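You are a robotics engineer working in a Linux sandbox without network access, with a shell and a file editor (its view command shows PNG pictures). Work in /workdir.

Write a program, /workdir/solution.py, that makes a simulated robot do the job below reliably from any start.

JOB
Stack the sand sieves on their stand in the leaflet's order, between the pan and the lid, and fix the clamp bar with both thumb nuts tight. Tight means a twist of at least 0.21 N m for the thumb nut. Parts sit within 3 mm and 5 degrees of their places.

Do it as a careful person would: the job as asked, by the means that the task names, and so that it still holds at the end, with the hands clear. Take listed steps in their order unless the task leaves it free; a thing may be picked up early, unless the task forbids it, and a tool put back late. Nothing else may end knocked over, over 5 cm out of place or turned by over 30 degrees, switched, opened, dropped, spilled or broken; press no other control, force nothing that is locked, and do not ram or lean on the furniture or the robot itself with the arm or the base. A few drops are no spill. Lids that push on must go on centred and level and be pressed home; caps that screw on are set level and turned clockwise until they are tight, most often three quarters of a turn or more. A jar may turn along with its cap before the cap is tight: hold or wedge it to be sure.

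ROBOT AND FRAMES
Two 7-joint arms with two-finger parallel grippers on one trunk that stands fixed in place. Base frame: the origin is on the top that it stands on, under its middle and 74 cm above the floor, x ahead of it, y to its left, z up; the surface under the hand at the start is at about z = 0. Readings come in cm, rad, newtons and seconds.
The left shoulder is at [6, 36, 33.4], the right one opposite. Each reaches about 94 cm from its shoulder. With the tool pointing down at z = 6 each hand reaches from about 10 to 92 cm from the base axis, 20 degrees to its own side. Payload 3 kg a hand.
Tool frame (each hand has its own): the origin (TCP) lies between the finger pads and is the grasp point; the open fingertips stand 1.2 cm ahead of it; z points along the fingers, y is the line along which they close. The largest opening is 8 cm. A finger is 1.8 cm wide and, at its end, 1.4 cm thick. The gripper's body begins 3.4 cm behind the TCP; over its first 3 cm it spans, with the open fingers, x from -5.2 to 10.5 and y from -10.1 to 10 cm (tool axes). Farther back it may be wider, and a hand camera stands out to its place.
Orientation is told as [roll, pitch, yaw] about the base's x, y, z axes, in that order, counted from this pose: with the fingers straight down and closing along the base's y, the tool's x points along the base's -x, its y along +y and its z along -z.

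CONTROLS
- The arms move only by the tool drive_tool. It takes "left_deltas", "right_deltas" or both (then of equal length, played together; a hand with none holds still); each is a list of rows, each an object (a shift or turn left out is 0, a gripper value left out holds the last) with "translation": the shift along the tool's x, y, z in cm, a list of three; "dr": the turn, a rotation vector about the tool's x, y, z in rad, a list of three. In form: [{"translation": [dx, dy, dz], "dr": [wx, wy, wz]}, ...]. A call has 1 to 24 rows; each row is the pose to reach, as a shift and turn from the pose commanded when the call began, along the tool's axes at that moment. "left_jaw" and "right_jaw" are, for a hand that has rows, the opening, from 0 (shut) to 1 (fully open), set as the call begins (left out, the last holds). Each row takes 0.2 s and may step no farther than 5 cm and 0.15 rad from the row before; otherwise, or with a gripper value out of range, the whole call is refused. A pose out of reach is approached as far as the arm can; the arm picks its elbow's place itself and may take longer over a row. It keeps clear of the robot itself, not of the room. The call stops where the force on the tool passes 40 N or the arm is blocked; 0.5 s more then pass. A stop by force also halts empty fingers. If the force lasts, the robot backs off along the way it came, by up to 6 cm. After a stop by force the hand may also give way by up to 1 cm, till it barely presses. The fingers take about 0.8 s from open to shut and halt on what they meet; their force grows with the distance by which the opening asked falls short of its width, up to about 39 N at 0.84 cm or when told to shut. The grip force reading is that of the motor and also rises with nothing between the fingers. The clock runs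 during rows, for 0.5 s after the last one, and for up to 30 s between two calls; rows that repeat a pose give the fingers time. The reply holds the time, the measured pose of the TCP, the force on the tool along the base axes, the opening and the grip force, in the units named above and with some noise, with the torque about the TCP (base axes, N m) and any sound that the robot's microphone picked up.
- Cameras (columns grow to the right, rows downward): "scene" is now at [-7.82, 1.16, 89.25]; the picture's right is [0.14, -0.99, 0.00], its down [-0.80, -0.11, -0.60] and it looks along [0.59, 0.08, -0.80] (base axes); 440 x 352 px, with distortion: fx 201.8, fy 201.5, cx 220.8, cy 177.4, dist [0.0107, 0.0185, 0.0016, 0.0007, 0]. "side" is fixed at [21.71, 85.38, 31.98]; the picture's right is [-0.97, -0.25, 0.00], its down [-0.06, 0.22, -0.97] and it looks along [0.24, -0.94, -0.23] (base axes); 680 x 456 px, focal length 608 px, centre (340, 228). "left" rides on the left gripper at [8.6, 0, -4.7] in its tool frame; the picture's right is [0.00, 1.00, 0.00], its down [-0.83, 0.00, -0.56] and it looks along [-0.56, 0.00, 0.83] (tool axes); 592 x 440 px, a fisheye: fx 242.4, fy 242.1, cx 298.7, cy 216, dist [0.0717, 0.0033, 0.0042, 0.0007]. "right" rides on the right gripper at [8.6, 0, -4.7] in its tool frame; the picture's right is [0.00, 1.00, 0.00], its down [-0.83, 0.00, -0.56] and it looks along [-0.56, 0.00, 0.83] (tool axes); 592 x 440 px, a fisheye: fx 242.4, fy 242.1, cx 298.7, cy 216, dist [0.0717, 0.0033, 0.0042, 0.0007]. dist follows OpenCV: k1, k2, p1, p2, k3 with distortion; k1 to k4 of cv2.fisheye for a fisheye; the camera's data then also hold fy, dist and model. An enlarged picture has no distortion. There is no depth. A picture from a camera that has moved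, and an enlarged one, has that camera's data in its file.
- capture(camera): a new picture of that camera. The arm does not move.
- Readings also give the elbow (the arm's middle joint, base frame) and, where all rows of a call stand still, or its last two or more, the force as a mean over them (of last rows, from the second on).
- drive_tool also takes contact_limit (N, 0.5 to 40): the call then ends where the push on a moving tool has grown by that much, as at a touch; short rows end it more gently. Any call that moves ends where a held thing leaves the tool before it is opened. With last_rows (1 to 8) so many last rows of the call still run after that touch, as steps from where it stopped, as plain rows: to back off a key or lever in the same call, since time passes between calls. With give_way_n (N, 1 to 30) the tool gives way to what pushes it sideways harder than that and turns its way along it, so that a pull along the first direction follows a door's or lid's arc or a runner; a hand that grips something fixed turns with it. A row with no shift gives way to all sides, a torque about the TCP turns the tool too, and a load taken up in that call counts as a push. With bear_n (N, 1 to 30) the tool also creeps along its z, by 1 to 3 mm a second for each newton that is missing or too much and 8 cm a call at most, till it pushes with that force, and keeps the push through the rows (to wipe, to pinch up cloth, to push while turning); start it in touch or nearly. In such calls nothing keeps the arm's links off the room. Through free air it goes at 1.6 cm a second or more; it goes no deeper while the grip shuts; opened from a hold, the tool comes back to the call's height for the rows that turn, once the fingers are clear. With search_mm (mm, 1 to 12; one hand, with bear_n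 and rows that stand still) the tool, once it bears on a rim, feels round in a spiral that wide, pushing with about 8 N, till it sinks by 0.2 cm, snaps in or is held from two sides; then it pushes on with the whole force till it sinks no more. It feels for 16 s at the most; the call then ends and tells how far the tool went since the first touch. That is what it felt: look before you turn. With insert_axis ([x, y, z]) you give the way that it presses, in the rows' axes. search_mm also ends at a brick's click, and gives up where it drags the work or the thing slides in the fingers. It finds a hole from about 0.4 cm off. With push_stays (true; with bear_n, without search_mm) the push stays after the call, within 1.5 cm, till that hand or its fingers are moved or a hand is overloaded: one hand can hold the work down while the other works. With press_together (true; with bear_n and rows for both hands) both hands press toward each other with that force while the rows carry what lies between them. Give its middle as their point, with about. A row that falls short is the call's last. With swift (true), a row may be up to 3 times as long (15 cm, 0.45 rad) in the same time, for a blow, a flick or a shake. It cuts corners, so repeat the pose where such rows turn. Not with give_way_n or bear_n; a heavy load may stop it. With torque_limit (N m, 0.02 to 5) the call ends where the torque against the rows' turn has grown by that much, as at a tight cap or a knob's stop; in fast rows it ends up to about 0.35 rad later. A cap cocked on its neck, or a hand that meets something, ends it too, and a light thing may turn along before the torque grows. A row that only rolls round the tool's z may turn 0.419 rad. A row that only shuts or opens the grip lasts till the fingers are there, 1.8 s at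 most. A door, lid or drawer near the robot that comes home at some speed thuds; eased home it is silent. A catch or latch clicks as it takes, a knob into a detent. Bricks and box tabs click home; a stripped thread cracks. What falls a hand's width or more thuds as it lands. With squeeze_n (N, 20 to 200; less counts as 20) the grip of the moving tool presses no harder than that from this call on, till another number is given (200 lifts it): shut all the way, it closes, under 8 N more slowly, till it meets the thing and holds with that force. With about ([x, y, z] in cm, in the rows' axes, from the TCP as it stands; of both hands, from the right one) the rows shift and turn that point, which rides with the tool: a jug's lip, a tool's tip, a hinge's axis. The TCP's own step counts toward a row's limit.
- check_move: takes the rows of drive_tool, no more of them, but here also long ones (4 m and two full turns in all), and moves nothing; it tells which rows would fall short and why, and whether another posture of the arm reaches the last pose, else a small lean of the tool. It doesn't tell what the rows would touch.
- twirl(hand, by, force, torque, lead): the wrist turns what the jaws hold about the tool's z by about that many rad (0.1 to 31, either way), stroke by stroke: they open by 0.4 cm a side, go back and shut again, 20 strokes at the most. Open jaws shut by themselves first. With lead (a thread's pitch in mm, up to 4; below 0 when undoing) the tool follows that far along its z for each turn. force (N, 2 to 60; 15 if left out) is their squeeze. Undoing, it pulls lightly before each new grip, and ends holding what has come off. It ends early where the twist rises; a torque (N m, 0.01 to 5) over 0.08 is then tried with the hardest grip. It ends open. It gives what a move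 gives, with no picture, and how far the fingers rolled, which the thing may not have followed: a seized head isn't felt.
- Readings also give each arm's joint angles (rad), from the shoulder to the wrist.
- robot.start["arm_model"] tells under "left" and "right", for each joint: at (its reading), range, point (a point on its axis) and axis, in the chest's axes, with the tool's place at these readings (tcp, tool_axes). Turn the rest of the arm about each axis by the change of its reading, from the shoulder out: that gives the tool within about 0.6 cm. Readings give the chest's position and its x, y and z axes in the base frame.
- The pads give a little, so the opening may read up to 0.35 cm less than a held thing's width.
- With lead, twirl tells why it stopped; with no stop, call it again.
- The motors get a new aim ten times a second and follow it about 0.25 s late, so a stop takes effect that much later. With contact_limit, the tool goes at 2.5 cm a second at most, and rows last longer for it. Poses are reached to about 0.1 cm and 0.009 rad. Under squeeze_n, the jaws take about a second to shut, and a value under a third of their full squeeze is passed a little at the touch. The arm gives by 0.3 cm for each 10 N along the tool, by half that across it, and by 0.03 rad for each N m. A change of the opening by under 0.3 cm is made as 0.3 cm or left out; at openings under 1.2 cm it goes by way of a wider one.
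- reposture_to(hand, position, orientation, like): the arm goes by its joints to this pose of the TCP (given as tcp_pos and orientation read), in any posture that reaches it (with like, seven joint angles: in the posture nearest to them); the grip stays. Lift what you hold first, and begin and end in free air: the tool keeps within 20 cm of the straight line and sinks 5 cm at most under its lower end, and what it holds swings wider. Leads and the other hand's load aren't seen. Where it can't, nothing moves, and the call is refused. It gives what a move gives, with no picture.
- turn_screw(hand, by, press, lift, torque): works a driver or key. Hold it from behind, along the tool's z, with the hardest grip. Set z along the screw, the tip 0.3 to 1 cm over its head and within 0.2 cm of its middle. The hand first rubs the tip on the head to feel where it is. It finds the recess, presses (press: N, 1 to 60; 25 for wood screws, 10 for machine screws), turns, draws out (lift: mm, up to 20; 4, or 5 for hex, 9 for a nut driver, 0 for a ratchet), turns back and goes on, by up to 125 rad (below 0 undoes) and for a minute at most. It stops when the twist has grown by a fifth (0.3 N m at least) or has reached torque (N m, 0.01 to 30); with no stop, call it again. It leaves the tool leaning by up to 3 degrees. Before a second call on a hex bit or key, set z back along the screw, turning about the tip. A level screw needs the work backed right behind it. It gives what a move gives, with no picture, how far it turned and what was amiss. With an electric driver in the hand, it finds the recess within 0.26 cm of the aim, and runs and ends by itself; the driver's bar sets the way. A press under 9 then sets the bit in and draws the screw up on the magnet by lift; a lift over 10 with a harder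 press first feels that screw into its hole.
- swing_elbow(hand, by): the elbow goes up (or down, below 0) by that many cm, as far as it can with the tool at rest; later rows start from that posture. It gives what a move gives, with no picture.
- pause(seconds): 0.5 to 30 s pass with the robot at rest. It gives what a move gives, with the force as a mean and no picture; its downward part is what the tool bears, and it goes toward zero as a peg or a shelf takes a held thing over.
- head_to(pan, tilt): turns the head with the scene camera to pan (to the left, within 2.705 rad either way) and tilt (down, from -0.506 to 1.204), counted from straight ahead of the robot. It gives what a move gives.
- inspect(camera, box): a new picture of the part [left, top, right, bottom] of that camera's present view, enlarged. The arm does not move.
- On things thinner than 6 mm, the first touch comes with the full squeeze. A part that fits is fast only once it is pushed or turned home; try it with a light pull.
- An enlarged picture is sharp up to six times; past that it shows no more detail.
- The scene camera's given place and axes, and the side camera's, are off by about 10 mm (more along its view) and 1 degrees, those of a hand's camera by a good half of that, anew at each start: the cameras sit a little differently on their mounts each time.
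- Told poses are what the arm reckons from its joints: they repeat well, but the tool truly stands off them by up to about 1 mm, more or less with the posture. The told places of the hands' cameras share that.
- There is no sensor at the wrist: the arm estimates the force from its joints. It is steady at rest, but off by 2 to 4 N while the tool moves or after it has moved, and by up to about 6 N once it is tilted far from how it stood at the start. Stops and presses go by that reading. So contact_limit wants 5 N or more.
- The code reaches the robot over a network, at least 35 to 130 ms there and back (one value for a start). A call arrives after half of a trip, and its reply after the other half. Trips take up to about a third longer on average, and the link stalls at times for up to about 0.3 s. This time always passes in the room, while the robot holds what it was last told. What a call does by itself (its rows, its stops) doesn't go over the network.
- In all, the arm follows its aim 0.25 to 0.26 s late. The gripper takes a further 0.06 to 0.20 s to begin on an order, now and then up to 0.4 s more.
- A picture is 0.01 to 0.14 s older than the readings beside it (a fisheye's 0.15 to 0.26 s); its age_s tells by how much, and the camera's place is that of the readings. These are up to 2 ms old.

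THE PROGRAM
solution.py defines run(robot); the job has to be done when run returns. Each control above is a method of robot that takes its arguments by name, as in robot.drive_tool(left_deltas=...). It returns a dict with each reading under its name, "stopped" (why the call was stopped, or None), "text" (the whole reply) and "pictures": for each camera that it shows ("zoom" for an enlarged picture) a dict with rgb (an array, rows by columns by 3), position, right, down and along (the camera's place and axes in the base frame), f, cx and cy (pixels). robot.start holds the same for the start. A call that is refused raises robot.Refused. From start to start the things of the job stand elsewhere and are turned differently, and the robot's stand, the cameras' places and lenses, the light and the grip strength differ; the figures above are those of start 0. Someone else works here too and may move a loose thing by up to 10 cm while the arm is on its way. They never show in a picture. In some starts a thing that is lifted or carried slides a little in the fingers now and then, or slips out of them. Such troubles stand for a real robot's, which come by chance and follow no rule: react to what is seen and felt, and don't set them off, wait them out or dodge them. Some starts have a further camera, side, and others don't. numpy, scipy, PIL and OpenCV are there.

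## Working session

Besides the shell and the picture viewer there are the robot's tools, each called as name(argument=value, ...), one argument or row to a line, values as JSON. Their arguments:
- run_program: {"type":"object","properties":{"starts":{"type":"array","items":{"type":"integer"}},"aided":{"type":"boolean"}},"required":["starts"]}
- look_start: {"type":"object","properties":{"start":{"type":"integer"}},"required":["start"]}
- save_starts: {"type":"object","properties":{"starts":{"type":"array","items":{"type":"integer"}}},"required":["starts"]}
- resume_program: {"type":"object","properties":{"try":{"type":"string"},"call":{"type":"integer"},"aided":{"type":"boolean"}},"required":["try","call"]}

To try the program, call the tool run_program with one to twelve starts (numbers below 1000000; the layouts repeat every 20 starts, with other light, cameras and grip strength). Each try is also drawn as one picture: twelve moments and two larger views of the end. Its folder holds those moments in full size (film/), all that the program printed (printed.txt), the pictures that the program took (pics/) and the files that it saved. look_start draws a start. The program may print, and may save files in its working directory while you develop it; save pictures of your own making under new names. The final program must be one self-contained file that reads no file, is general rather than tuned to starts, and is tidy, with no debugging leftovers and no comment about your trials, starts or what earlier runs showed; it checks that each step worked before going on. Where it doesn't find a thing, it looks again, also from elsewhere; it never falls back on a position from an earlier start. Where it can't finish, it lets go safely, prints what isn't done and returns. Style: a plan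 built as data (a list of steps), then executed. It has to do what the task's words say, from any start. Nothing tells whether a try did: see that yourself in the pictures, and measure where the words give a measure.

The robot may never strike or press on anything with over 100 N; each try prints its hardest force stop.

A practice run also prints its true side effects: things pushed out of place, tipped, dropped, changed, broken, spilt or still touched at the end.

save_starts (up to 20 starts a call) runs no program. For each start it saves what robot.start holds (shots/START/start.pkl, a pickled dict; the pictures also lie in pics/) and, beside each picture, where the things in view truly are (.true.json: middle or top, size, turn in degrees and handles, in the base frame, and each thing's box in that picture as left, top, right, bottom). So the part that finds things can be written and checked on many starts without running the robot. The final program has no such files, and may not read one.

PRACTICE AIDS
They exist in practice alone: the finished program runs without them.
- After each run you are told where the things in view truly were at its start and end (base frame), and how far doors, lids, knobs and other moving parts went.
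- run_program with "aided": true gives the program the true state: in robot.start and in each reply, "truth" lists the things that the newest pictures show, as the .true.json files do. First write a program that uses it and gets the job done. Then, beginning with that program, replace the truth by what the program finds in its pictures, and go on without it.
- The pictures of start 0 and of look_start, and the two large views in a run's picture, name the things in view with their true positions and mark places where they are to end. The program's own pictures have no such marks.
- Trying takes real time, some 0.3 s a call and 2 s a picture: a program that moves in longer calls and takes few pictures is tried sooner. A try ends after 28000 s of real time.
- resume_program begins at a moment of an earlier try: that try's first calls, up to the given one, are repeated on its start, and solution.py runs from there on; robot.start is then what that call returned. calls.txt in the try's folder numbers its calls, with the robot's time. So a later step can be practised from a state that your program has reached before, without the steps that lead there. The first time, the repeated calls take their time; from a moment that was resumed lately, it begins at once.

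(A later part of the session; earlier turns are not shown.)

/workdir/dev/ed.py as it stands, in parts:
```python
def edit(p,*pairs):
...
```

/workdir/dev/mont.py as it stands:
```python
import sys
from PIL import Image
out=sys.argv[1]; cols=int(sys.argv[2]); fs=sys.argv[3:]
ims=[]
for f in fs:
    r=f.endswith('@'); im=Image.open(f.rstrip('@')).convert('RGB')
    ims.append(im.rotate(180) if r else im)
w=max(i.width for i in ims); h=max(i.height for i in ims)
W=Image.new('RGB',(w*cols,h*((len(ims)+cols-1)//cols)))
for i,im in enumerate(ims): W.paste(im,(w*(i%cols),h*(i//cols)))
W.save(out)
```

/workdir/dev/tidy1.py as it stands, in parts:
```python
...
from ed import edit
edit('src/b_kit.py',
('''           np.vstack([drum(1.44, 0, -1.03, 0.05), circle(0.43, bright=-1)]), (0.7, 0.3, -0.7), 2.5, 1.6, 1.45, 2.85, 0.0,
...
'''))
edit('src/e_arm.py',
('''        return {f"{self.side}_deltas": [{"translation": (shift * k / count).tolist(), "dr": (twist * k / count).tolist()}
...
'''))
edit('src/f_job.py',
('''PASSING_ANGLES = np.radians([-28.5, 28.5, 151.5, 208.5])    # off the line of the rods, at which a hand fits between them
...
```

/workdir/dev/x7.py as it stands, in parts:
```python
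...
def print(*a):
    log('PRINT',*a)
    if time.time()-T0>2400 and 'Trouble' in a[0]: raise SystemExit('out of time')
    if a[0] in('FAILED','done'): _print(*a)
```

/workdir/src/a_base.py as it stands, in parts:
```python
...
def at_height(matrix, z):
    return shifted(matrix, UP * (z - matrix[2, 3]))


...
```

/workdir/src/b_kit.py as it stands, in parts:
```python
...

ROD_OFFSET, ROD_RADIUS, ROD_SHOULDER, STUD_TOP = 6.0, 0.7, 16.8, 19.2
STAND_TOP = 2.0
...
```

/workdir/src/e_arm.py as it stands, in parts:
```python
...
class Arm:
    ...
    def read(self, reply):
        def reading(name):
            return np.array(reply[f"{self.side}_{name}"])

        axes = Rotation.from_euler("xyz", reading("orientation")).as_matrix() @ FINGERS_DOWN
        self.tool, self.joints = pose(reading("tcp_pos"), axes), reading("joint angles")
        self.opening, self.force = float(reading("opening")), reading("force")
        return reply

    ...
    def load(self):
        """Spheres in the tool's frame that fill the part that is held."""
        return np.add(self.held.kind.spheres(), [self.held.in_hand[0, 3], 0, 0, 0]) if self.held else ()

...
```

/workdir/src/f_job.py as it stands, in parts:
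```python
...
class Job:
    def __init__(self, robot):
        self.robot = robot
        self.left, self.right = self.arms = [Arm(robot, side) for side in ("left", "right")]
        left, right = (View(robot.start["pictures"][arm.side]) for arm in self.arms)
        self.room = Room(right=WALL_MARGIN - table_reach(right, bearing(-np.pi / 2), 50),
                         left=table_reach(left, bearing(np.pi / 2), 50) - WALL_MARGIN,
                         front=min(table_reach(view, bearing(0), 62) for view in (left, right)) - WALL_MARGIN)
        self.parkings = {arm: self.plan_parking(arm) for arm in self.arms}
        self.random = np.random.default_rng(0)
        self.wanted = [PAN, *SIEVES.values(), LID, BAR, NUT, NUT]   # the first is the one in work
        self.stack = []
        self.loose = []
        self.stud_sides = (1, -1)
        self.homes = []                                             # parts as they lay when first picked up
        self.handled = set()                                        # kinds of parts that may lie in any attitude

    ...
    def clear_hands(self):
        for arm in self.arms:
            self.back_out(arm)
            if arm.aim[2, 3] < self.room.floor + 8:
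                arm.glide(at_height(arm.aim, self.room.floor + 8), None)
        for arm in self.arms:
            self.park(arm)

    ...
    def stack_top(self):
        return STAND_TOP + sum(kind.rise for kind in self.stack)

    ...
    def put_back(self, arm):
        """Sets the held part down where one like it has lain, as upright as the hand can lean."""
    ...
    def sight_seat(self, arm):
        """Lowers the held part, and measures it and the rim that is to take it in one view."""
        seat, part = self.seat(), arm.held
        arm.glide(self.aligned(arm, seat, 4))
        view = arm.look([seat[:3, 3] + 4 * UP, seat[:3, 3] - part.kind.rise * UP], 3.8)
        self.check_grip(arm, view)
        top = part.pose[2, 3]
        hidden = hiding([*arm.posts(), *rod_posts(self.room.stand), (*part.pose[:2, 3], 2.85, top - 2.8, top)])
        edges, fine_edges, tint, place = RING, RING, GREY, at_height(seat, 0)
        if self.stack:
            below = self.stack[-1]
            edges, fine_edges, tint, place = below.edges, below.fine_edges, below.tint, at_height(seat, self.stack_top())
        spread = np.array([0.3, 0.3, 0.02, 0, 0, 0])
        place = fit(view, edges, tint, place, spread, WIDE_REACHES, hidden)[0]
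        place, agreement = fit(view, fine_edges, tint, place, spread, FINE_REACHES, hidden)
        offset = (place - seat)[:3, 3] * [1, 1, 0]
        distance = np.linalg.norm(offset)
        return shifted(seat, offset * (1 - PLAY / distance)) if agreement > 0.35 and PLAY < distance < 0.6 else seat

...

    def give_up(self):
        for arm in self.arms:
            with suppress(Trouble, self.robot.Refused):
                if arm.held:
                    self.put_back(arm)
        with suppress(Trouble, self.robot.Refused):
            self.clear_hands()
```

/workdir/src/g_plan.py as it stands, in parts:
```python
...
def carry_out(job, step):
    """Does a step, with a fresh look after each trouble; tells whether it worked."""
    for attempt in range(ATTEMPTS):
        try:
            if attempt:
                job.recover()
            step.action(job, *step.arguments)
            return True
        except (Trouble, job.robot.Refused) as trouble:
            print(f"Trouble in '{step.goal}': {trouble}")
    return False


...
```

```bash
cd /workdir && cat > dev/tidy2.py <<'EOF'
import sys; sys.path.insert(0,'dev')
from ed import edit
edit('src/b_kit.py',
('ROD_OFFSET, ROD_RADIUS, ROD_SHOULDER, STUD_TOP = 6.0, 0.7, 16.8, 19.2','ROD_OFFSET, ROD_RADIUS, STUD_TOP = 6.0, 0.7, 19.2'))
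edit('src/e_arm.py',
('''        self.opening, self.force = float(reading("opening")), reading("force")
''','''        self.opening = float(reading("opening"))
'''))
edit('src/f_job.py',
('''            below = self.stack[-1]
            edges, fine_edges, tint, place = below.edges, below.fine_edges, below.tint, at_height(seat, self.stack_top())
''','''            below, place = self.stack[-1], at_height(seat, self.stack_top())
            edges, fine_edges, tint = below.edges, below.fine_edges, below.tint
'''),
('''    def give_up(self):
        for arm in self.arms:
            with suppress(Trouble, self.robot.Refused):
                if arm.held:
                    self.put_back(arm)
        with suppress(Trouble, self.robot.Refused):
            self.clear_hands()
''','''    def give_up(self):
        """Sets down what is held and takes the hands clear."""
        for arm in 3 * self.arms:
            with suppress(*self.mishaps):
                if arm.held:
                    self.put_back(arm)
        with suppress(*self.mishaps):
            self.clear_hands()
'''),
('''        self.robot = robot
        self.left, self.right = self.arms''','''        self.robot = robot
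        self.mishaps = (Trouble, robot.Refused, ValueError)         # the last from a fit with nothing to go by
        self.left, self.right = self.arms'''))
edit('src/g_plan.py',
('except (Trouble, job.robot.Refused) as trouble:','except job.mishaps as trouble:'))
EOF
python3 dev/tidy2.py && awk 'length>120 {print FILENAME":"FNR": "$0}' src/*.py; dev/build.sh; sed -n 1,60p dev/t_plan.py | cut -c1-160 | head -40
```

```text
1864 solution.py
import sys; sys.path.insert(0,'dev')
from util import *
G=src(); globals().update(G)
def truth(s):
    T={}
    for f in glob.glob(f'shots/{s}/pics/*.true.json'):
        for t in json.load(open(f))['things']: T[(t['name'],tuple(t['centre']))]=t
    return list(T.values())
class Fake:
    class Refused(Exception): pass
def make(s):
    r=Fake(); r.start=pickle.load(open(f'shots/{s}/start.pkl','rb')); j=Job(r); T=truth(s); N={t['name']:t for t in T}
    j.worst=99
    def patch(a):
        def swing(q,target=None):
            path=np.linspace(a.joints,q,15); c,rr=a.chain.spheres(path); j.worst=min(j.worst,(c[...,1]-rr).min()-j.room.right+WALL_MARGIN)
            a.joints=q; a.tool=a.aim=a.chain.tool(q); a.parked=False
        def glide(t,l=0):
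            P=a.chain.postures(t); a.joints=P[np.linalg.norm(P-a.joints,axis=1).argmin()]; a.tool=a.aim=t
        a.swing=swing; a.glide=glide
    for a in j.arms: patch(a)
    j.truth=T
    j.true_stand=level(N['sieve stand']['centre'][:2]+[0],np.radians(N['sieve stand']['yaw']))
    j.true_leaflet=level(N['sieve leaflet']['centre'][:2]+[0],np.radians(N['sieve leaflet']['yaw']+90))@pose([-9.65,0,0])
    return j
KINDS={'sieve pan':PAN,'sieve lid':LID,'clamp bar':BAR,'thumb nut':NUT,**{k.name:k for k in SIEVES.values()}}
if __name__=='__main__':
  for s in map(int,sys.argv[1:]):
    t0=time.time(); j=make(s); j.clear_hands(); out=[]
    out.append('leaf'+''.join(str(int(j.visit(j.right,downward((40,y,36),np.pi)@pose(axes=turn([0,-0.6,0]))))) for y in(-6,-22,10)))
    j.room.leaflet=j.true_leaflet; out.append('st%d'%j.visit(j.right,downward((38,-4,33),np.pi)))
    j.room.stand,j.room.floor=j.true_stand,TRAVEL_FLOOR; middle=j.true_stand[:3,3]
    j.stud_sides=(1,-1) if carry(np.linalg.inv(j.true_stand),j.right.chain.shoulder)[0]>0 else (-1,1)
    for arm in j.arms:
        inward=np.arctan2(*(arm.chain.shoulder-middle)[1::-1])
        out.append('cal'+''.join(str(int(j.visit(arm,downward(middle+turn(UP*inward)@[n,-a*arm.sign,z],inward+np.radians(h)*arm.sign)))) for h,n,a,z in CALIBRAT
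        out.append('look'+''.join(str(int(j.visit(arm,downward((x,y*arm.sign,28),np.radians(h)*arm.sign)))) for x,y,h in LOOKOUTS))
    for t in j.truth:
        K=KINDS.get(t['name'])
        if K: j.loose.append(Part(K,level(t['centre'][:2]+[K.lying_top],np.radians(t['yaw'])),K in SIEVES.values()))
```

```bash
cd /workdir && OMP_NUM_THREADS=1 timeout 500 python3 dev/t_plan.py 0 7 2>&1 | cut -c1-300 | tail -8; md5sum solution.py; cp solution.py dev/final_v1.py
```

```text
0 walls -61 60 68 leaf111 st1 cal111111 look11111 cal111111 look11111 panR bluL greL yelL purL redL lidR claR thuR2.6 thuR2.5 wallgap 4.3 39s
7 walls -53 70 70 leaf111 st1 cal111111 look11111 cal101111 look11101 panR bluL greL yelL purL redL lidR claR thuR4.4 thuR3.8 wallgap 5.6 35s
5d0805b8fbf06044655976b60dc37940  solution.py
```

run_program(
  starts=[20,24,26,28,32,34,35,36,37,38,39,41],
)

```text
start 20: the program ran to its end; ended at 1045 s after 524 calls; force stops 0; side effects: none; picture: runs/039_start20/film.png
truly, at the start (base frame, cm): sieve stand middle [34.8, 1.3, 9.6], turned -100.0 degrees; sieve pan middle [27.3, -26.3, 2.1], turned -69.0 degrees; blue sieve middle [45.4, 20.8, 2.2], turned -17.0 degrees; green sieve middle [31.1, 34.3, 2.2], turned -92.0 degrees; yellow sieve middle [43.5, 35.7, 2.2], turned -150.0 degrees; purple sieve middle [30.5, 20.3, 2.2], turned -92.0 degrees; red sieve middle [37.8, 27.0, 2.2], turned -92.0 degrees; sieve lid middle [31.6, -37.5, 2.3], turned -69.0 degrees; clamp bar middle [42.6, -26.9, 2.3], turned -69.0 degrees; thumb nut middle [34.7, -25.1, 1.7], turned -69.0 degrees; thumb nut middle [39.0, -33.6, 1.7], turned -152.0 degrees; sieve leaflet middle [62.6, -6.5, 13.3], turned -90.0 degrees; sieve board middle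 [37.8, 27.0, 0.5], turned -92.0 degrees; clamp board middle [35.1, -29.8, 1.0], turned -69.0 degrees
truly, at the end (base frame, cm): sieve stand middle [34.8, 1.3, 9.6], turned -100.0 degrees; sieve pan middle [34.9, 1.3, 3.3], turned 127.0 degrees; blue sieve middle [34.8, 1.3, 5.2], turned -100.0 degrees; green sieve middle [34.8, 1.3, 7.2], turned 80.0 degrees; yellow sieve middle [34.8, 1.3, 9.1], turned 79.0 degrees; purple sieve middle [34.8, 1.2, 11.1], turned 79.0 degrees; red sieve middle [34.8, 1.2, 13.1], turned -101.0 degrees; sieve lid middle [34.7, 1.2, 15.2], turned -178.0 degrees; clamp bar middle [34.8, 1.2, 17.3], turned 79.0 degrees; thumb nut middle [35.9, 7.2, 18.8], turned 152.0 degrees; thumb nut middle [33.7, -4.6, 18.8], turned -138.0 degrees
The sieves are stacked and clamped.

start 24: the program ran to its end; ended at 1065 s after 586 calls; force stops 0; side effects: none; picture: runs/039_start24/film.png
truly, at the start (base frame, cm): sieve stand middle [35.6, -6.8, 9.6], turned -89.0 degrees; sieve pan middle [31.0, -26.7, 2.1], turned 85.0 degrees; blue sieve middle [39.2, 15.5, 2.2], turned 166.0 degrees; green sieve middle [24.8, 27.8, 2.2], turned -78.0 degrees; yellow sieve middle [37.4, 31.0, 2.2], turned -78.0 degrees; purple sieve middle [27.6, 14.1, 2.2], turned -78.0 degrees; red sieve middle [33.1, 22.4, 2.2], turned -78.0 degrees; sieve lid middle [25.5, -39.0, 2.3], turned 115.0 degrees; clamp bar middle [42.4, -38.8, 2.3], turned -115.0 degrees; thumb nut middle [38.2, -31.9, 1.7], turned -115.0 degrees; thumb nut middle [34.4, -40.0, 1.7], turned -115.0 degrees; sieve leaflet middle [62.6, -3.1, 13.3], turned -90.0 degrees; sieve board middle [33.1, 22.4, 0.5], turned -78.0 degrees; clamp board middle [35.1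, -35.4, 1.0], turned -115.0 degrees
truly, at the end (base frame, cm): sieve stand middle [35.6, -6.9, 9.6], turned -91.0 degrees; sieve pan middle [35.6, -6.9, 3.3], turned -14.0 degrees; blue sieve middle [35.6, -6.9, 5.2], turned 88.0 degrees; green sieve middle [35.5, -6.9, 7.2], turned 89.0 degrees; yellow sieve middle [35.6, -6.9, 9.1], turned -91.0 degrees; purple sieve middle [35.6, -6.9, 11.1], turned 88.0 degrees; red sieve middle [35.6, -6.9, 13.1], turned 90.0 degrees; sieve lid middle [35.7, -6.9, 15.2], turned -44.0 degrees; clamp bar middle [35.6, -6.8, 17.3], turned -91.0 degrees; thumb nut middle [35.5, -12.9, 18.8], turned -75.0 degrees; thumb nut middle [35.6, -0.9, 18.8], turned 152.0 degrees
Trouble in 'put on the lid': the lid is not between the fingers
Trouble in 'make sure that the first thumb nut is still tight': no nut is seen on the stud
The sieves are stacked and clamped.

start 26: the program ran to its end; ended at 1074 s after 526 calls; force stops 0; side effects: none; picture: runs/039_start26/film.png
truly, at the start (base frame, cm): sieve stand middle [36.6, 1.0, 9.6], turned -63.0 degrees; sieve pan middle [28.5, -25.2, 2.1], turned -77.0 degrees; blue sieve middle [42.7, 20.5, 2.2], turned -80.0 degrees; green sieve middle [27.3, 32.5, 2.2], turned -80.0 degrees; yellow sieve middle [38.8, 34.5, 2.2], turned 95.0 degrees; purple sieve middle [29.8, 18.7, 2.2], turned -80.0 degrees; red sieve middle [35.4, 26.8, 2.2], turned -80.0 degrees; sieve lid middle [31.3, -36.9, 2.3], turned -77.0 degrees; clamp bar middle [43.5, -27.8, 2.3], turned -77.0 degrees; thumb nut middle [36.0, -25.0, 1.7], turned -77.0 degrees; thumb nut middle [38.0, -33.7, 1.7], turned -77.0 degrees; sieve leaflet middle [62.4, 12.3, 13.3], turned -91.0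 degrees; sieve board middle [35.4, 26.8, 0.5], turned -80.0 degrees; clamp board middle [35.7, -29.6, 1.0], turned -77.0 degrees
truly, at the end (base frame, cm): sieve stand middle [36.6, 0.9, 9.6], turned -63.0 degrees; sieve pan middle [36.6, 1.0, 3.3], turned 156.0 degrees; blue sieve middle [36.6, 1.0, 5.2], turned -63.0 degrees; green sieve middle [36.6, 1.0, 7.2], turned 117.0 degrees; yellow sieve middle [36.6, 1.0, 9.1], turned -63.0 degrees; purple sieve middle [36.6, 0.9, 11.1], turned 117.0 degrees; red sieve middle [36.6, 1.0, 13.1], turned -63.0 degrees; sieve lid middle [36.6, 1.0, 15.2], turned 50.0 degrees; clamp bar middle [36.6, 1.0, 17.3], turned 117.0 degrees; thumb nut middle [33.9, 6.3, 18.8], turned 85.0 degrees; thumb nut middle [39.3, -4.4, 18.8], turned -19.0 degrees
The sieves are stacked and clamped.

start 28: the program ran to its end; ended at 1059 s after 556 calls; force stops 0; side effects: none; picture: runs/039_start28/film.png
truly, at the start (base frame, cm): sieve stand middle [30.1, 4.2, 9.6], turned 39.0 degrees; sieve pan middle [22.4, -21.6, 2.1], turned -67.0 degrees; blue sieve middle [38.2, 24.2, 2.2], turned -163.0 degrees; green sieve middle [25.3, 37.8, 2.2], turned -98.0 degrees; yellow sieve middle [38.3, 36.5, 2.2], turned -98.0 degrees; purple sieve middle [23.4, 23.9, 2.2], turned -98.0 degrees; red sieve middle [31.3, 29.9, 2.2], turned -98.0 degrees; sieve lid middle [27.0, -32.7, 2.3], turned -67.0 degrees; clamp bar middle [37.7, -21.7, 2.3], turned -67.0 degrees; thumb nut middle [29.7, -20.2, 1.7], turned -67.0 degrees; thumb nut middle [33.2, -28.5, 1.7], turned -67.0 degrees; sieve leaflet middle [58.1, 5.1, 13.3], turned -90.0 degrees; sieve board middle [31.3, 29.9, 0.5], turned -98.0 degrees; clamp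 board middle [30.3, -24.8, 1.0], turned -67.0 degrees
truly, at the end (base frame, cm): sieve stand middle [30.1, 4.2, 9.6], turned 38.0 degrees; sieve pan middle [30.0, 4.2, 3.3], turned 77.0 degrees; blue sieve middle [30.0, 4.1, 5.2], turned -143.0 degrees; green sieve middle [30.1, 4.2, 7.2], turned 38.0 degrees; yellow sieve middle [30.1, 4.2, 9.1], turned 38.0 degrees; purple sieve middle [30.1, 4.2, 11.1], turned -143.0 degrees; red sieve middle [30.1, 4.1, 13.1], turned 38.0 degrees; sieve lid middle [30.1, 4.1, 15.2], turned -161.0 degrees; clamp bar middle [30.0, 4.1, 17.3], turned 38.0 degrees; thumb nut middle [25.3, 0.5, 18.8], turned -74.0 degrees; thumb nut middle [34.8, 7.9, 18.8], turned 89.0 degrees
Trouble in 'set the pan on the stand': the hand met something on its way down to the pan
The sieves are stacked and clamped.

start 32: the program ran to its end; ended at 1123 s after 565 calls; force stops 0; side effects: none; picture: runs/039_start32/film.png
truly, at the start (base frame, cm): sieve stand middle [33.7, 1.8, 9.6], turned -91.0 degrees; sieve pan middle [30.2, -23.0, 2.1], turned -92.0 degrees; blue sieve middle [43.0, 19.3, 2.2], turned -94.0 degrees; green sieve middle [31.2, 34.8, 2.2], turned -94.0 degrees; yellow sieve middle [46.0, 32.2, 2.2], turned -77.0 degrees; purple sieve middle [30.1, 20.8, 2.2], turned -94.0 degrees; red sieve middle [37.6, 27.3, 2.2], turned -94.0 degrees; sieve lid middle [29.7, -35.0, 2.3], turned -92.0 degrees; clamp bar middle [43.9, -29.6, 2.3], turned -92.0 degrees; thumb nut middle [37.4, -24.8, 1.7], turned -92.0 degrees; thumb nut middle [37.1, -33.8, 1.7], turned -92.0 degrees; sieve leaflet middle [63.0, -0.5, 13.3], turned -90.0 degrees; sieve board middle [37.6, 27.3, 0.5], turned -94.0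 degrees; clamp board middle [35.9, -29.3, 1.0], turned -92.0 degrees
truly, at the end (base frame, cm): sieve stand middle [33.7, 1.8, 9.6], turned -91.0 degrees; sieve pan middle [33.7, 1.7, 3.3], turned 105.0 degrees; blue sieve middle [33.7, 1.7, 5.2], turned -79.0 degrees; green sieve middle [33.7, 1.7, 7.2], turned 90.0 degrees; yellow sieve middle [33.7, 1.8, 9.1], turned -91.0 degrees; purple sieve middle [33.7, 1.8, 11.1], turned 88.0 degrees; red sieve middle [33.7, 1.7, 13.1], turned -91.0 degrees; sieve lid middle [33.6, 1.7, 15.2], turned 108.0 degrees; clamp bar middle [33.7, 1.7, 17.3], turned -91.0 degrees; thumb nut middle [33.6, -4.2, 18.8], turned -60.0 degrees; thumb nut middle [33.8, 7.8, 18.8], turned 53.0 degrees
Trouble in 'stack the leaflet's sieve no. 2': the left hand stopped at [31.2 34.8 10.5]: stopped in row 3 (left hand): the held thing left the tool; the commanded pose is now the measured one
The sieves are stacked and clamped.

start 34: the program ran to its end; ended at 1184 s after 608 calls; force stops 0; side effects: none; picture: runs/039_start34/film.png
truly, at the start (base frame, cm): sieve stand middle [37.4, 2.7, 9.6], turned -74.0 degrees; sieve pan middle [30.6, -17.8, 2.1], turned -101.0 degrees; blue sieve middle [43.7, 26.1, 2.2], turned -95.0 degrees; green sieve middle [32.2, 41.8, 2.2], turned -95.0 degrees; yellow sieve middle [45.1, 41.1, 2.2], turned -95.0 degrees; purple sieve middle [30.8, 27.9, 2.2], turned -95.0 degrees; red sieve middle [38.5, 34.2, 2.2], turned -95.0 degrees; sieve lid middle [28.3, -29.5, 2.3], turned -101.0 degrees; clamp bar middle [43.2, -26.4, 2.3], turned -101.0 degrees; thumb nut middle [37.2, -22.1, 1.7], turned -85.0 degrees; thumb nut middle [35.7, -29.5, 1.7], turned -101.0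 degrees; sieve leaflet middle [63.0, 4.5, 13.3], turned -90.0 degrees; sieve board middle [38.5, 34.2, 0.5], turned -95.0 degrees; clamp board middle [35.4, -24.8, 1.0], turned -101.0 degrees
truly, at the end (base frame, cm): sieve stand middle [37.1, 2.3, 9.6], turned -71.0 degrees; sieve pan middle [37.1, 2.2, 3.3], turned 139.0 degrees; blue sieve middle [37.2, 2.2, 5.2], turned -70.0 degrees; green sieve middle [37.2, 2.2, 7.2], turned -71.0 degrees; yellow sieve middle [37.2, 2.2, 9.1], turned -71.0 degrees; purple sieve middle [37.2, 2.2, 11.1], turned -70.0 degrees; red sieve middle [37.2, 2.2, 13.1], turned -71.0 degrees; sieve lid middle [37.2, 2.2, 15.2], turned 123.0 degrees; clamp bar middle [37.2, 2.4, 17.3], turned -71.0 degrees; thumb nut middle [39.1, -3.4, 18.8], turned -99.0 degrees; thumb nut middle [35.2, 7.9, 18.8], turned 124.0 degrees
Trouble in 'stack the leaflet's sieve no. 3': the yellow sieve is not between the fingers
Trouble in 'stack the leaflet's sieve no. 3': the left arm stopped at [46.6 22.2 20.4]: stopped (left hand): the held thing left the tool; the commanded pose is now the measured one
The sieves are stacked and clamped.

start 35: the program ran to its end; ended at 1462 s after 710 calls; force stops 0; side effects: none; picture: runs/039_start35/film.png
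truly, at the start (base frame, cm): sieve stand middle [32.8, -2.6, 9.6], turned -97.0 degrees; sieve pan middle [30.0, -21.6, 2.1], turned -99.0 degrees; blue sieve middle [42.1, 15.8, 2.2], turned -98.0 degrees; green sieve middle [31.1, 31.9, 2.2], turned -98.0 degrees; yellow sieve middle [44.1, 30.7, 2.2], turned -98.0 degrees; purple sieve middle [29.3, 18.0, 2.2], turned -98.0 degrees; red sieve middle [37.2, 24.1, 2.2], turned -98.0 degrees; sieve lid middle [26.7, -33.4, 2.3], turned -109.0 degrees; clamp bar middle [42.8, -29.8, 2.3], turned -99.0 degrees; thumb nut middle [37.0, -24.3, 1.7], turned -99.0 degrees; thumb nut middle [35.5, -33.1, 1.7], turned -99.0 degrees; sieve leaflet middle [61.9, 2.6, 13.3], turned -90.0 degrees; sieve board middle [37.2, 24.1, 0.5], turned -98.0 degrees; clamp board middle [34.9, -28.5, 1.0], turned -99.0 degrees
truly, at the end (base frame, cm): sieve stand middle [32.8, -2.6, 9.6], turned -98.0 degrees; sieve pan middle [32.8, -2.5, 3.3], turned 115.0 degrees; blue sieve middle [32.8, -2.5, 5.2], turned -97.0 degrees; green sieve middle [32.9, -2.5, 7.2], turned 87.0 degrees; yellow sieve middle [32.8, -2.5, 9.1], turned -102.0 degrees; purple sieve middle [32.8, -2.6, 11.1], turned 86.0 degrees; red sieve middle [32.8, -2.6, 13.1], turned -98.0 degrees; sieve lid middle [32.8, -2.7, 15.2], turned 65.0 degrees; clamp bar middle [32.8, -2.6, 17.3], turned -98.0 degrees; thumb nut middle [32.0, -8.5, 18.8], turned -69.0 degrees; thumb nut middle [33.6, 3.4, 18.8], turned -102.0 degrees
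Trouble in 'stack the leaflet's sieve no. 3': the left arm stopped at [44.  30.7 10.5]: stopped (left hand): the held thing left the tool; the commanded pose is now the measured one
Trouble in 'stack the leaflet's sieve no. 5': the left hand stopped at [37.1 24.1 10.6]: stopped in row 3 (left hand): the held thing left the tool; the commanded pose is now the measured one
Trouble in 'stack the leaflet's sieve no. 5': the red sieve is not between the fingers
Trouble in 'stack the leaflet's sieve no. 5': the left arm stopped at [41.6 12.8 19.5]: stopped (left hand): the held thing left the tool; the commanded pose is now the measured one
Trouble in 'screw on the first thumb nut': the right hand stopped at [ 36.9 -24.3  10.4]: stopped in row 3 (right hand): the held thing left the tool; the commanded pose is now the measured one
The sieves are stacked and clamped.

start 36: the program ran to its end; ended at 1070 s after 513 calls; force stops 0; side effects: none; picture: runs/039_start36/film.png
truly, at the start (base frame, cm): sieve stand middle [35.5, -6.5, 9.6], turned -81.0 degrees; sieve pan middle [32.6, -26.4, 2.1], turned -96.0 degrees; blue sieve middle [43.5, 16.8, 2.2], turned -81.0 degrees; green sieve middle [28.3, 29.1, 2.2], turned -81.0 degrees; yellow sieve middle [41.1, 31.7, 2.2], turned -81.0 degrees; purple sieve middle [30.6, 15.3, 2.2], turned -81.0 degrees; red sieve middle [36.4, 23.3, 2.2], turned -81.0 degrees; sieve lid middle [31.5, -38.4, 2.3], turned -96.0 degrees; clamp bar middle [46.0, -33.7, 2.3], turned -96.0 degrees; thumb nut middle [41.8, -27.0, 1.7], turned -46.0 degrees; thumb nut middle [38.9, -37.6, 1.7], turned -96.0 degrees; sieve leaflet middle [63.0, -5.5, 13.3], turned -90.0 degrees; clamp board middle [38.0, -33.0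, 1.0], turned -96.0 degrees; sieve board middle [36.4, 23.3, 0.5], turned -81.0 degrees
truly, at the end (base frame, cm): sieve stand middle [35.5, -6.7, 9.6], turned -82.0 degrees; sieve pan middle [35.6, -6.6, 3.3], turned 175.0 degrees; blue sieve middle [35.5, -6.6, 5.2], turned -81.0 degrees; green sieve middle [35.5, -6.7, 7.2], turned 99.0 degrees; yellow sieve middle [35.5, -6.6, 9.1], turned 98.0 degrees; purple sieve middle [35.5, -6.7, 11.1], turned -81.0 degrees; red sieve middle [35.5, -6.7, 13.1], turned -81.0 degrees; sieve lid middle [35.6, -6.8, 15.2], turned 174.0 degrees; clamp bar middle [35.5, -6.6, 17.3], turned -82.0 degrees; thumb nut middle [36.4, -12.6, 18.8], turned -51.0 degrees; thumb nut middle [34.6, -0.7, 18.8], turned 26.0 degrees
The sieves are stacked and clamped.

start 37: the program ran to its end; ended at 1226 s after 621 calls; force stops 0; side effects: none; picture: runs/039_start37/film.png
truly, at the start (base frame, cm): sieve stand middle [29.5, -6.9, 9.6], turned -102.0 degrees; sieve pan middle [28.2, -25.5, 2.1], turned -98.0 degrees; blue sieve middle [40.2, 12.1, 2.2], turned -14.0 degrees; green sieve middle [31.6, 27.9, 2.2], turned -35.0 degrees; yellow sieve middle [40.7, 28.2, 2.2], turned -64.0 degrees; purple sieve middle [26.4, 13.8, 2.2], turned -100.0 degrees; red sieve middle [34.5, 19.5, 2.2], turned -100.0 degrees; sieve lid middle [26.4, -37.4, 2.3], turned -98.0 degrees; clamp bar middle [41.1, -33.5, 2.3], turned -98.0 degrees; thumb nut middle [33.8, -29.9, 1.7], turned 177.0 degrees; thumb nut middle [34.7, -35.0, 1.7], turned -119.0 degrees; sieve leaflet middle [61.5, -3.9, 13.3], turned -94.0 degrees; clamp board middle [33.2, -32.3, 1.0], turned -98.0 degrees; sieve board middle [34.5,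 19.5, 0.5], turned -100.0 degrees
truly, at the end (base frame, cm): sieve stand middle [29.5, -6.9, 9.6], turned -102.0 degrees; sieve pan middle [29.6, -6.9, 3.3], turned 171.0 degrees; blue sieve middle [29.5, -6.9, 5.2], turned -103.0 degrees; green sieve middle [29.5, -6.9, 7.2], turned 77.0 degrees; yellow sieve middle [29.5, -6.9, 9.1], turned -107.0 degrees; purple sieve middle [29.5, -6.9, 11.1], turned 68.0 degrees; red sieve middle [29.5, -6.9, 13.1], turned -101.0 degrees; sieve lid middle [29.5, -6.8, 15.2], turned -103.0 degrees; clamp bar middle [29.5, -6.9, 17.3], turned -102.0 degrees; thumb nut middle [30.8, -1.1, 18.8], turned 171.0 degrees; thumb nut middle [28.2, -12.8, 18.8], turned 110.0 degrees
Trouble in 'put on the lid': the lid is not between the fingers
Trouble in 'put on the lid': the right arm stopped at [ 33.2 -33.4  11.9]: stopped (right hand): the held thing left the tool; the commanded pose is now the measured one
The sieves are stacked and clamped.

start 38: the program ran to its end; ended at 1166 s after 625 calls; force stops 0; side effects: none; picture: runs/039_start38/film.png
truly, at the start (base frame, cm): sieve stand middle [35.5, -0.2, 9.6], turned -81.0 degrees; sieve pan middle [29.7, -23.5, 2.1], turned -105.0 degrees; blue sieve middle [45.1, 20.7, 2.2], turned -87.0 degrees; green sieve middle [31.3, 34.3, 2.2], turned -87.0 degrees; yellow sieve middle [42.9, 35.8, 2.2], turned 168.0 degrees; purple sieve middle [30.3, 19.9, 2.2], turned 2.0 degrees; red sieve middle [38.7, 27.8, 2.2], turned -87.0 degrees; sieve lid middle [26.7, -35.1, 2.3], turned -105.0 degrees; clamp bar middle [41.8, -32.8, 2.3], turned -105.0 degrees; thumb nut middle [36.4, -26.7, 1.7], turned -105.0 degrees; thumb nut middle [34.2,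 -35.4, 1.7], turned -105.0 degrees; sieve leaflet middle [63.1, -0.3, 13.3], turned -90.0 degrees; clamp board middle [34.0, -30.8, 1.0], turned -105.0 degrees; sieve board middle [38.7, 27.8, 0.5], turned -87.0 degrees
truly, at the end (base frame, cm): sieve stand middle [35.4, -0.3, 9.6], turned -82.0 degrees; sieve pan middle [35.4, -0.3, 3.3], turned 3.0 degrees; blue sieve middle [35.5, -0.4, 5.2], turned -75.0 degrees; green sieve middle [35.5, -0.4, 7.2], turned -81.0 degrees; yellow sieve middle [35.4, -0.4, 9.1], turned 99.0 degrees; purple sieve middle [35.4, -0.4, 11.1], turned 99.0 degrees; red sieve middle [35.4, -0.3, 13.1], turned -83.0 degrees; sieve lid middle [35.5, -0.4, 15.2], turned 85.0 degrees; clamp bar middle [35.5, -0.3, 17.3], turned 98.0 degrees; thumb nut middle [36.3, -6.2, 18.8], turned -95.0 degrees; thumb nut middle [34.6, 5.7, 18.8], turned -94.0 degrees
Trouble in 'stack the leaflet's sieve no. 1': the left arm stopped at [45.1 16.7 16.8]: stopped (left hand): the held thing left the tool; the commanded pose is now the measured one
Trouble in 'lay the clamp bar over the studs': the right hand stopped at [ 41.7 -32.8  10.5]: stopped in row 3 (right hand): the held thing left the tool; the commanded pose is now the measured one
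Trouble in 'lay the clamp bar over the studs': the right hand stopped at [ 42.6 -33.   10.5]: stopped in row 3 (right hand): the held thing left the tool; the commanded pose is now the measured one
The sieves are stacked and clamped.

start 39: the program ran to its end; ended at 1076 s after 535 calls; force stops 0; side effects: none; picture: runs/039_start39/film.png
truly, at the start (base frame, cm): sieve stand middle [27.4, 6.8, 9.6], turned -98.0 degrees; sieve pan middle [25.9, -15.8, 2.1], turned -152.0 degrees; blue sieve middle [38.7, 22.5, 2.2], turned -96.0 degrees; green sieve middle [27.2, 38.2, 2.2], turned -96.0 degrees; yellow sieve middle [41.4, 39.5, 2.2], turned 62.0 degrees; purple sieve middle [25.8, 24.2, 2.2], turned -96.0 degrees; red sieve middle [33.5, 30.5, 2.2], turned -96.0 degrees; sieve lid middle [22.3, -27.2, 2.3], turned -38.0 degrees; clamp bar middle [38.1, -24.7, 2.3], turned -99.0 degrees; thumb nut middle [32.2, -19.2, 1.7], turned -99.0 degrees; thumb nut middle [30.8, -28.1, 1.7], turned -99.0 degrees; sieve leaflet middle [58.1, 3.4, 13.3], turned -91.0 degrees; clamp board middle [30.2, -23.5, 1.0], turned -99.0 degrees; sieve board middle [33.5, 30.5, 0.5], turned -96.0 degrees
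truly, at the end (base frame, cm): sieve stand middle [27.4, 6.7, 9.6], turned -100.0 degrees; sieve pan middle [27.4, 6.7, 3.3], turned -19.0 degrees; blue sieve middle [27.4, 6.7, 5.2], turned -99.0 degrees; green sieve middle [27.4, 6.7, 7.2], turned -100.0 degrees; yellow sieve middle [27.5, 6.7, 9.1], turned 81.0 degrees; purple sieve middle [27.4, 6.7, 11.1], turned 80.0 degrees; red sieve middle [27.4, 6.7, 13.1], turned 80.0 degrees; sieve lid middle [27.3, 6.6, 15.2], turned 114.0 degrees; clamp bar middle [27.4, 6.7, 17.3], turned -99.0 degrees; thumb nut middle [26.4, 0.8, 18.8], turned -113.0 degrees; thumb nut middle [28.4, 12.6, 18.8], turned -161.0 degrees
Trouble in 'put on the lid': the lid is not seen where it was set down
The sieves are stacked and clamped.

start 41: the program ran to its end; ended at 1764 s after 796 calls; force stops 0; side effects: none; picture: runs/039_start41/film.png
truly, at the start (base frame, cm): sieve stand middle [24.2, -8.8, 9.6], turned -121.0 degrees; sieve pan middle [25.9, -31.9, 2.1], turned 169.0 degrees; blue sieve middle [35.6, 10.9, 2.2], turned -85.0 degrees; green sieve middle [21.4, 24.2, 2.2], turned -85.0 degrees; yellow sieve middle [34.3, 25.9, 2.2], turned -85.0 degrees; purple sieve middle [22.6, 10.2, 2.2], turned -85.0 degrees; red sieve middle [29.0, 17.9, 2.2], turned -85.0 degrees; sieve lid middle [22.2, -45.2, 2.3], turned 163.0 degrees; clamp bar middle [38.4, -39.6, 2.3], turned -93.0 degrees; thumb nut middle [31.9, -34.8, 1.7], turned -93.0 degrees; thumb nut middle [31.4, -43.8, 1.7], turned -93.0 degrees; sieve leaflet middle [56.3, -10.6, 13.3], turned -93.0 degrees; clamp board middle [30.4, -39.2, 1.0], turned -93.0 degrees; sieve board middle [29.0, 17.9, 0.5], turned -85.0 degrees
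truly, at the end (base frame, cm): sieve stand middle [24.0, -8.8, 9.6], turned -122.0 degrees; sieve pan middle [24.0, -8.8, 3.3], turned -49.0 degrees; blue sieve middle [24.0, -8.8, 5.2], turned 12.0 degrees; green sieve middle [24.1, -8.8, 7.2], turned 64.0 degrees; yellow sieve middle [24.1, -8.8, 9.1], turned 59.0 degrees; purple sieve middle [24.0, -8.8, 11.1], turned 58.0 degrees; red sieve middle [24.0, -8.8, 13.1], turned 58.0 degrees; sieve lid middle [24.1, -8.7, 15.2], turned -17.0 degrees; clamp bar middle [24.0, -8.8, 17.3], turned 58.0 degrees; thumb nut middle [20.9, -13.9, 18.8], turned -116.0 degrees; thumb nut middle [27.2, -3.7, 18.8], turned -14.0 degrees
Trouble in 'stack the leaflet's sieve no. 1': the left arm stopped at [39.8  1.3 23.8]: stopped (left hand): the held thing left the tool; the commanded pose is now the measured one
Trouble in 'stack the leaflet's sieve no. 4': the right hand stopped at [22.6 10.2 10.5]: stopped in row 3 (right hand): the held thing left the tool; the commanded pose is now the measured one
Trouble in 'stack the leaflet's sieve no. 5': the left hand stopped at [29.  17.8 10.5]: stopped in row 3 (left hand): the held thing left the tool; the commanded pose is now the measured one
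Trouble in 'put on the lid': the right arm stopped at [ 37.2 -14.1  22.5]: stopped (right hand): the held thing left the tool; the commanded pose is now the measured one
The sieves are stacked and clamped.
```

```bash
cd /workdir && ls runs/039_start24 runs/039_start24/film | head -40; python3 - <<'EOF'
import json,glob
f=sorted(glob.glob('/workdir/shots/0/pics/*.true.json'))[0]
d=json.load(open(f)); print(d.keys())
for k,v in d.items():
    if k!='things': print(k,str(v)[:600])
for t in d['things'][:4]: print(t)
EOF
head -5 runs/039_start24/calls.txt | cut -c1-250; grep -n twirl runs/039_start24/calls.txt | cut -c1-250
```

```text
runs/039_start24:
calls.txt
film
film.png
pics
printed.txt
solution.py

runs/039_start24/film:
00_0s.png
01_36s.png
02_81s.png
03_112s.png
04_162s.png
05_227s.png
06_314s.png
07_432s.png
08_599s.png
09_765s.png
10_948s.png
11_1065s.png
dict_keys(['time_s', 'things'])
time_s 0.0
{'name': 'sieve stand', 'centre': [34.8, 1.3, 9.6], 'size': [16.5, 10.0, 19.2], 'yaw': -100.0, 'tilt': 0, 'foot_top_z': [0.0, 19.2], 'box': [19, -71, 162, 56]}
{'name': 'sieve pan', 'centre': [27.3, -26.3, 2.1], 'size': [5.5, 5.5, 2.4], 'yaw': -69.0, 'tilt': 0, 'foot_top_z': [0.9, 3.3]}
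{'name': 'blue sieve', 'centre': [45.4, 20.8, 2.2], 'size': [5.5, 5.5, 2.6], 'yaw': -17.0, 'tilt': 0, 'foot_top_z': [0.9, 3.6], 'box': [176, -1, 229, 50]}
{'name': 'green sieve', 'centre': [31.1, 34.3, 2.2], 'size': [5.5, 5.5, 2.6], 'yaw': -92.0, 'tilt': 0, 'foot_top_z': [0.9, 3.6], 'box': [282, -88, 332, -62]}
1 1.2 s drive_tool
2 1.9 s drive_tool
3 3.9 s reposture_to
4 5.8 s reposture_to
5 8.2 s reposture_to
466:466 662.9 s twirl
471:471 726.5 s twirl
475:475 763.0 s twirl
526:526 882.9 s twirl
532:532 948.1 s twirl
538:538 987.5 s twirl
566:566 1041.9 s twirl
570:570 1056.1 s twirl
```

View /workdir/runs/039_start41/film.png

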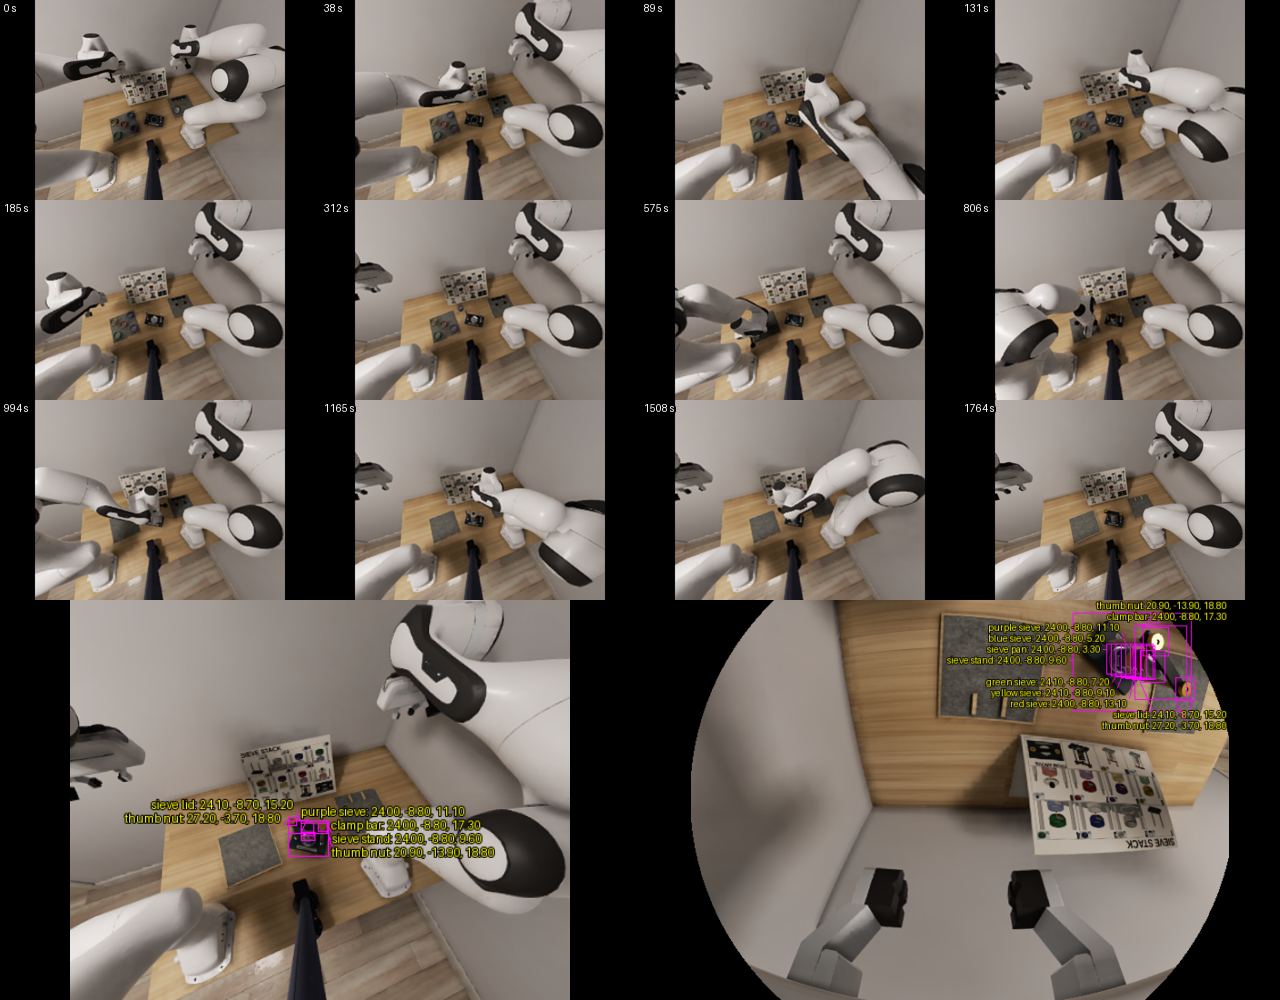

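```bash
cd /workdir && cat dev/pick.py; ls runs/039_start24/pics | head -8; ls runs/039_start24/pics | wc -l; python3 - <<'EOF'
import re
for s in (24,28,34,35,37,39):
    L=[l.split() for l in open(f'/workdir/runs/039_start{s}/calls.txt')]
    rec=[L[i][0]+'@'+L[i][1] for i in range(len(L)-1) if L[i][-1]=='pause' and L[i+1][-1]=='pause' and (i==0 or L[i-1][-1]!='pause')]
    print(s,rec)
EOF
```

```text
"""pick.py run regex [nth[,nth]] ... : the picture taken last before matching log lines"""
import sys,re,glob,os,subprocess
out=[]; A=sys.argv[1:]
for run,rx,nth in zip(A[::3],A[1::3],A[2::3]):
    run='/workdir/runs/'+run; L=open(run+'/log.txt').read().split('\n')
    pics=sorted((p for p in glob.glob(run+'/pics/*.png') if not os.path.basename(p).startswith('000_')),key=lambda p:int(os.path.basename(p).split('_')[0]))
    k=-1; hits=[]
    for l in L:
        if re.match(r'\d+ \d+ (inspect|capture) ',l) and 'REFUSED' not in l: k+=1
        if re.search(rx,l): hits.append(pics[k])
    for n in nth.split(','): out.append(hits[int(n)]); print(out[-1])
subprocess.run(['python3','/workdir/dev/mont.py','/workdir/view/m.png','3',*out])
000_left.json
000_left.png
000_right.json
000_right.png
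000_scene.json
000_scene.png
000_side.json
000_side.png
298
24 ['325@418.3', '547@997.1']
28 ['94@122.7']
34 ['232@299.8']
35 ['214@292.6', '396@677.2', '553@930.7']
37 ['317@426.8', '350@470.0']
39 ['341@467.1']
```

```bash
cd /workdir && cat > dev/pick2.py <<'EOF'
"""pick2.py run call count ... : the last pictures taken before that call"""
import sys,glob,os,subprocess
out=[]; A=sys.argv[1:]
for run,call,cnt in zip(A[::3],A[1::3],A[2::3]):
    run='/workdir/runs/'+run; L=[l.split() for l in open(run+'/calls.txt')]
    pics=sorted((p for p in glob.glob(run+'/pics/*.png') if not os.path.basename(p).startswith('000_')),key=lambda p:int(os.path.basename(p).split('_')[0]))
    k=sum(l[-1] in('inspect','capture') for l in L if int(l[0])<int(call))
    out+=pics[k-int(cnt):k]; print(run,len(pics),sum(l[-1] in('inspect','capture') for l in L),[os.path.basename(p) for p in pics[k-int(cnt):k]])
subprocess.run(['python3','/workdir/dev/mont.py','/workdir/view/m.png','4',*out])
EOF
python3 dev/pick2.py 039_start24 325 2 039_start24 547 2 039_start28 94 1 039_start39 341 1 039_start34 232 2 039_start37 317 2; sed -n 84,96p runs/039_start28/calls.txt | tr '\n' ';'
```

```text
/workdir/runs/039_start24 145 145 ['363_zoom.png', '368_zoom.png']
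/workdir/runs/039_start24 145 145 ['600_zoom.png', '606_zoom.png']
/workdir/runs/039_start28 139 139 ['108_zoom.png']
/workdir/runs/039_start39 132 132 ['388_zoom.png']
/workdir/runs/039_start34 165 165 ['257_zoom.png', '262_zoom.png']
/workdir/runs/039_start37 168 168 ['349_zoom.png', '355_zoom.png']
84 108.9 s inspect;85 109.1 s inspect;86 112.6 s reposture_to;87 114.8 s reposture_to;88 115.8 s drive_tool;89 116.8 s pause;90 116.8 s inspect;91 117.1 s check_move;92 117.9 s drive_tool;93 121.2 s drive_tool;94 122.7 s pause;95 124.3 s pause;96 125.9 s drive_tool;
```

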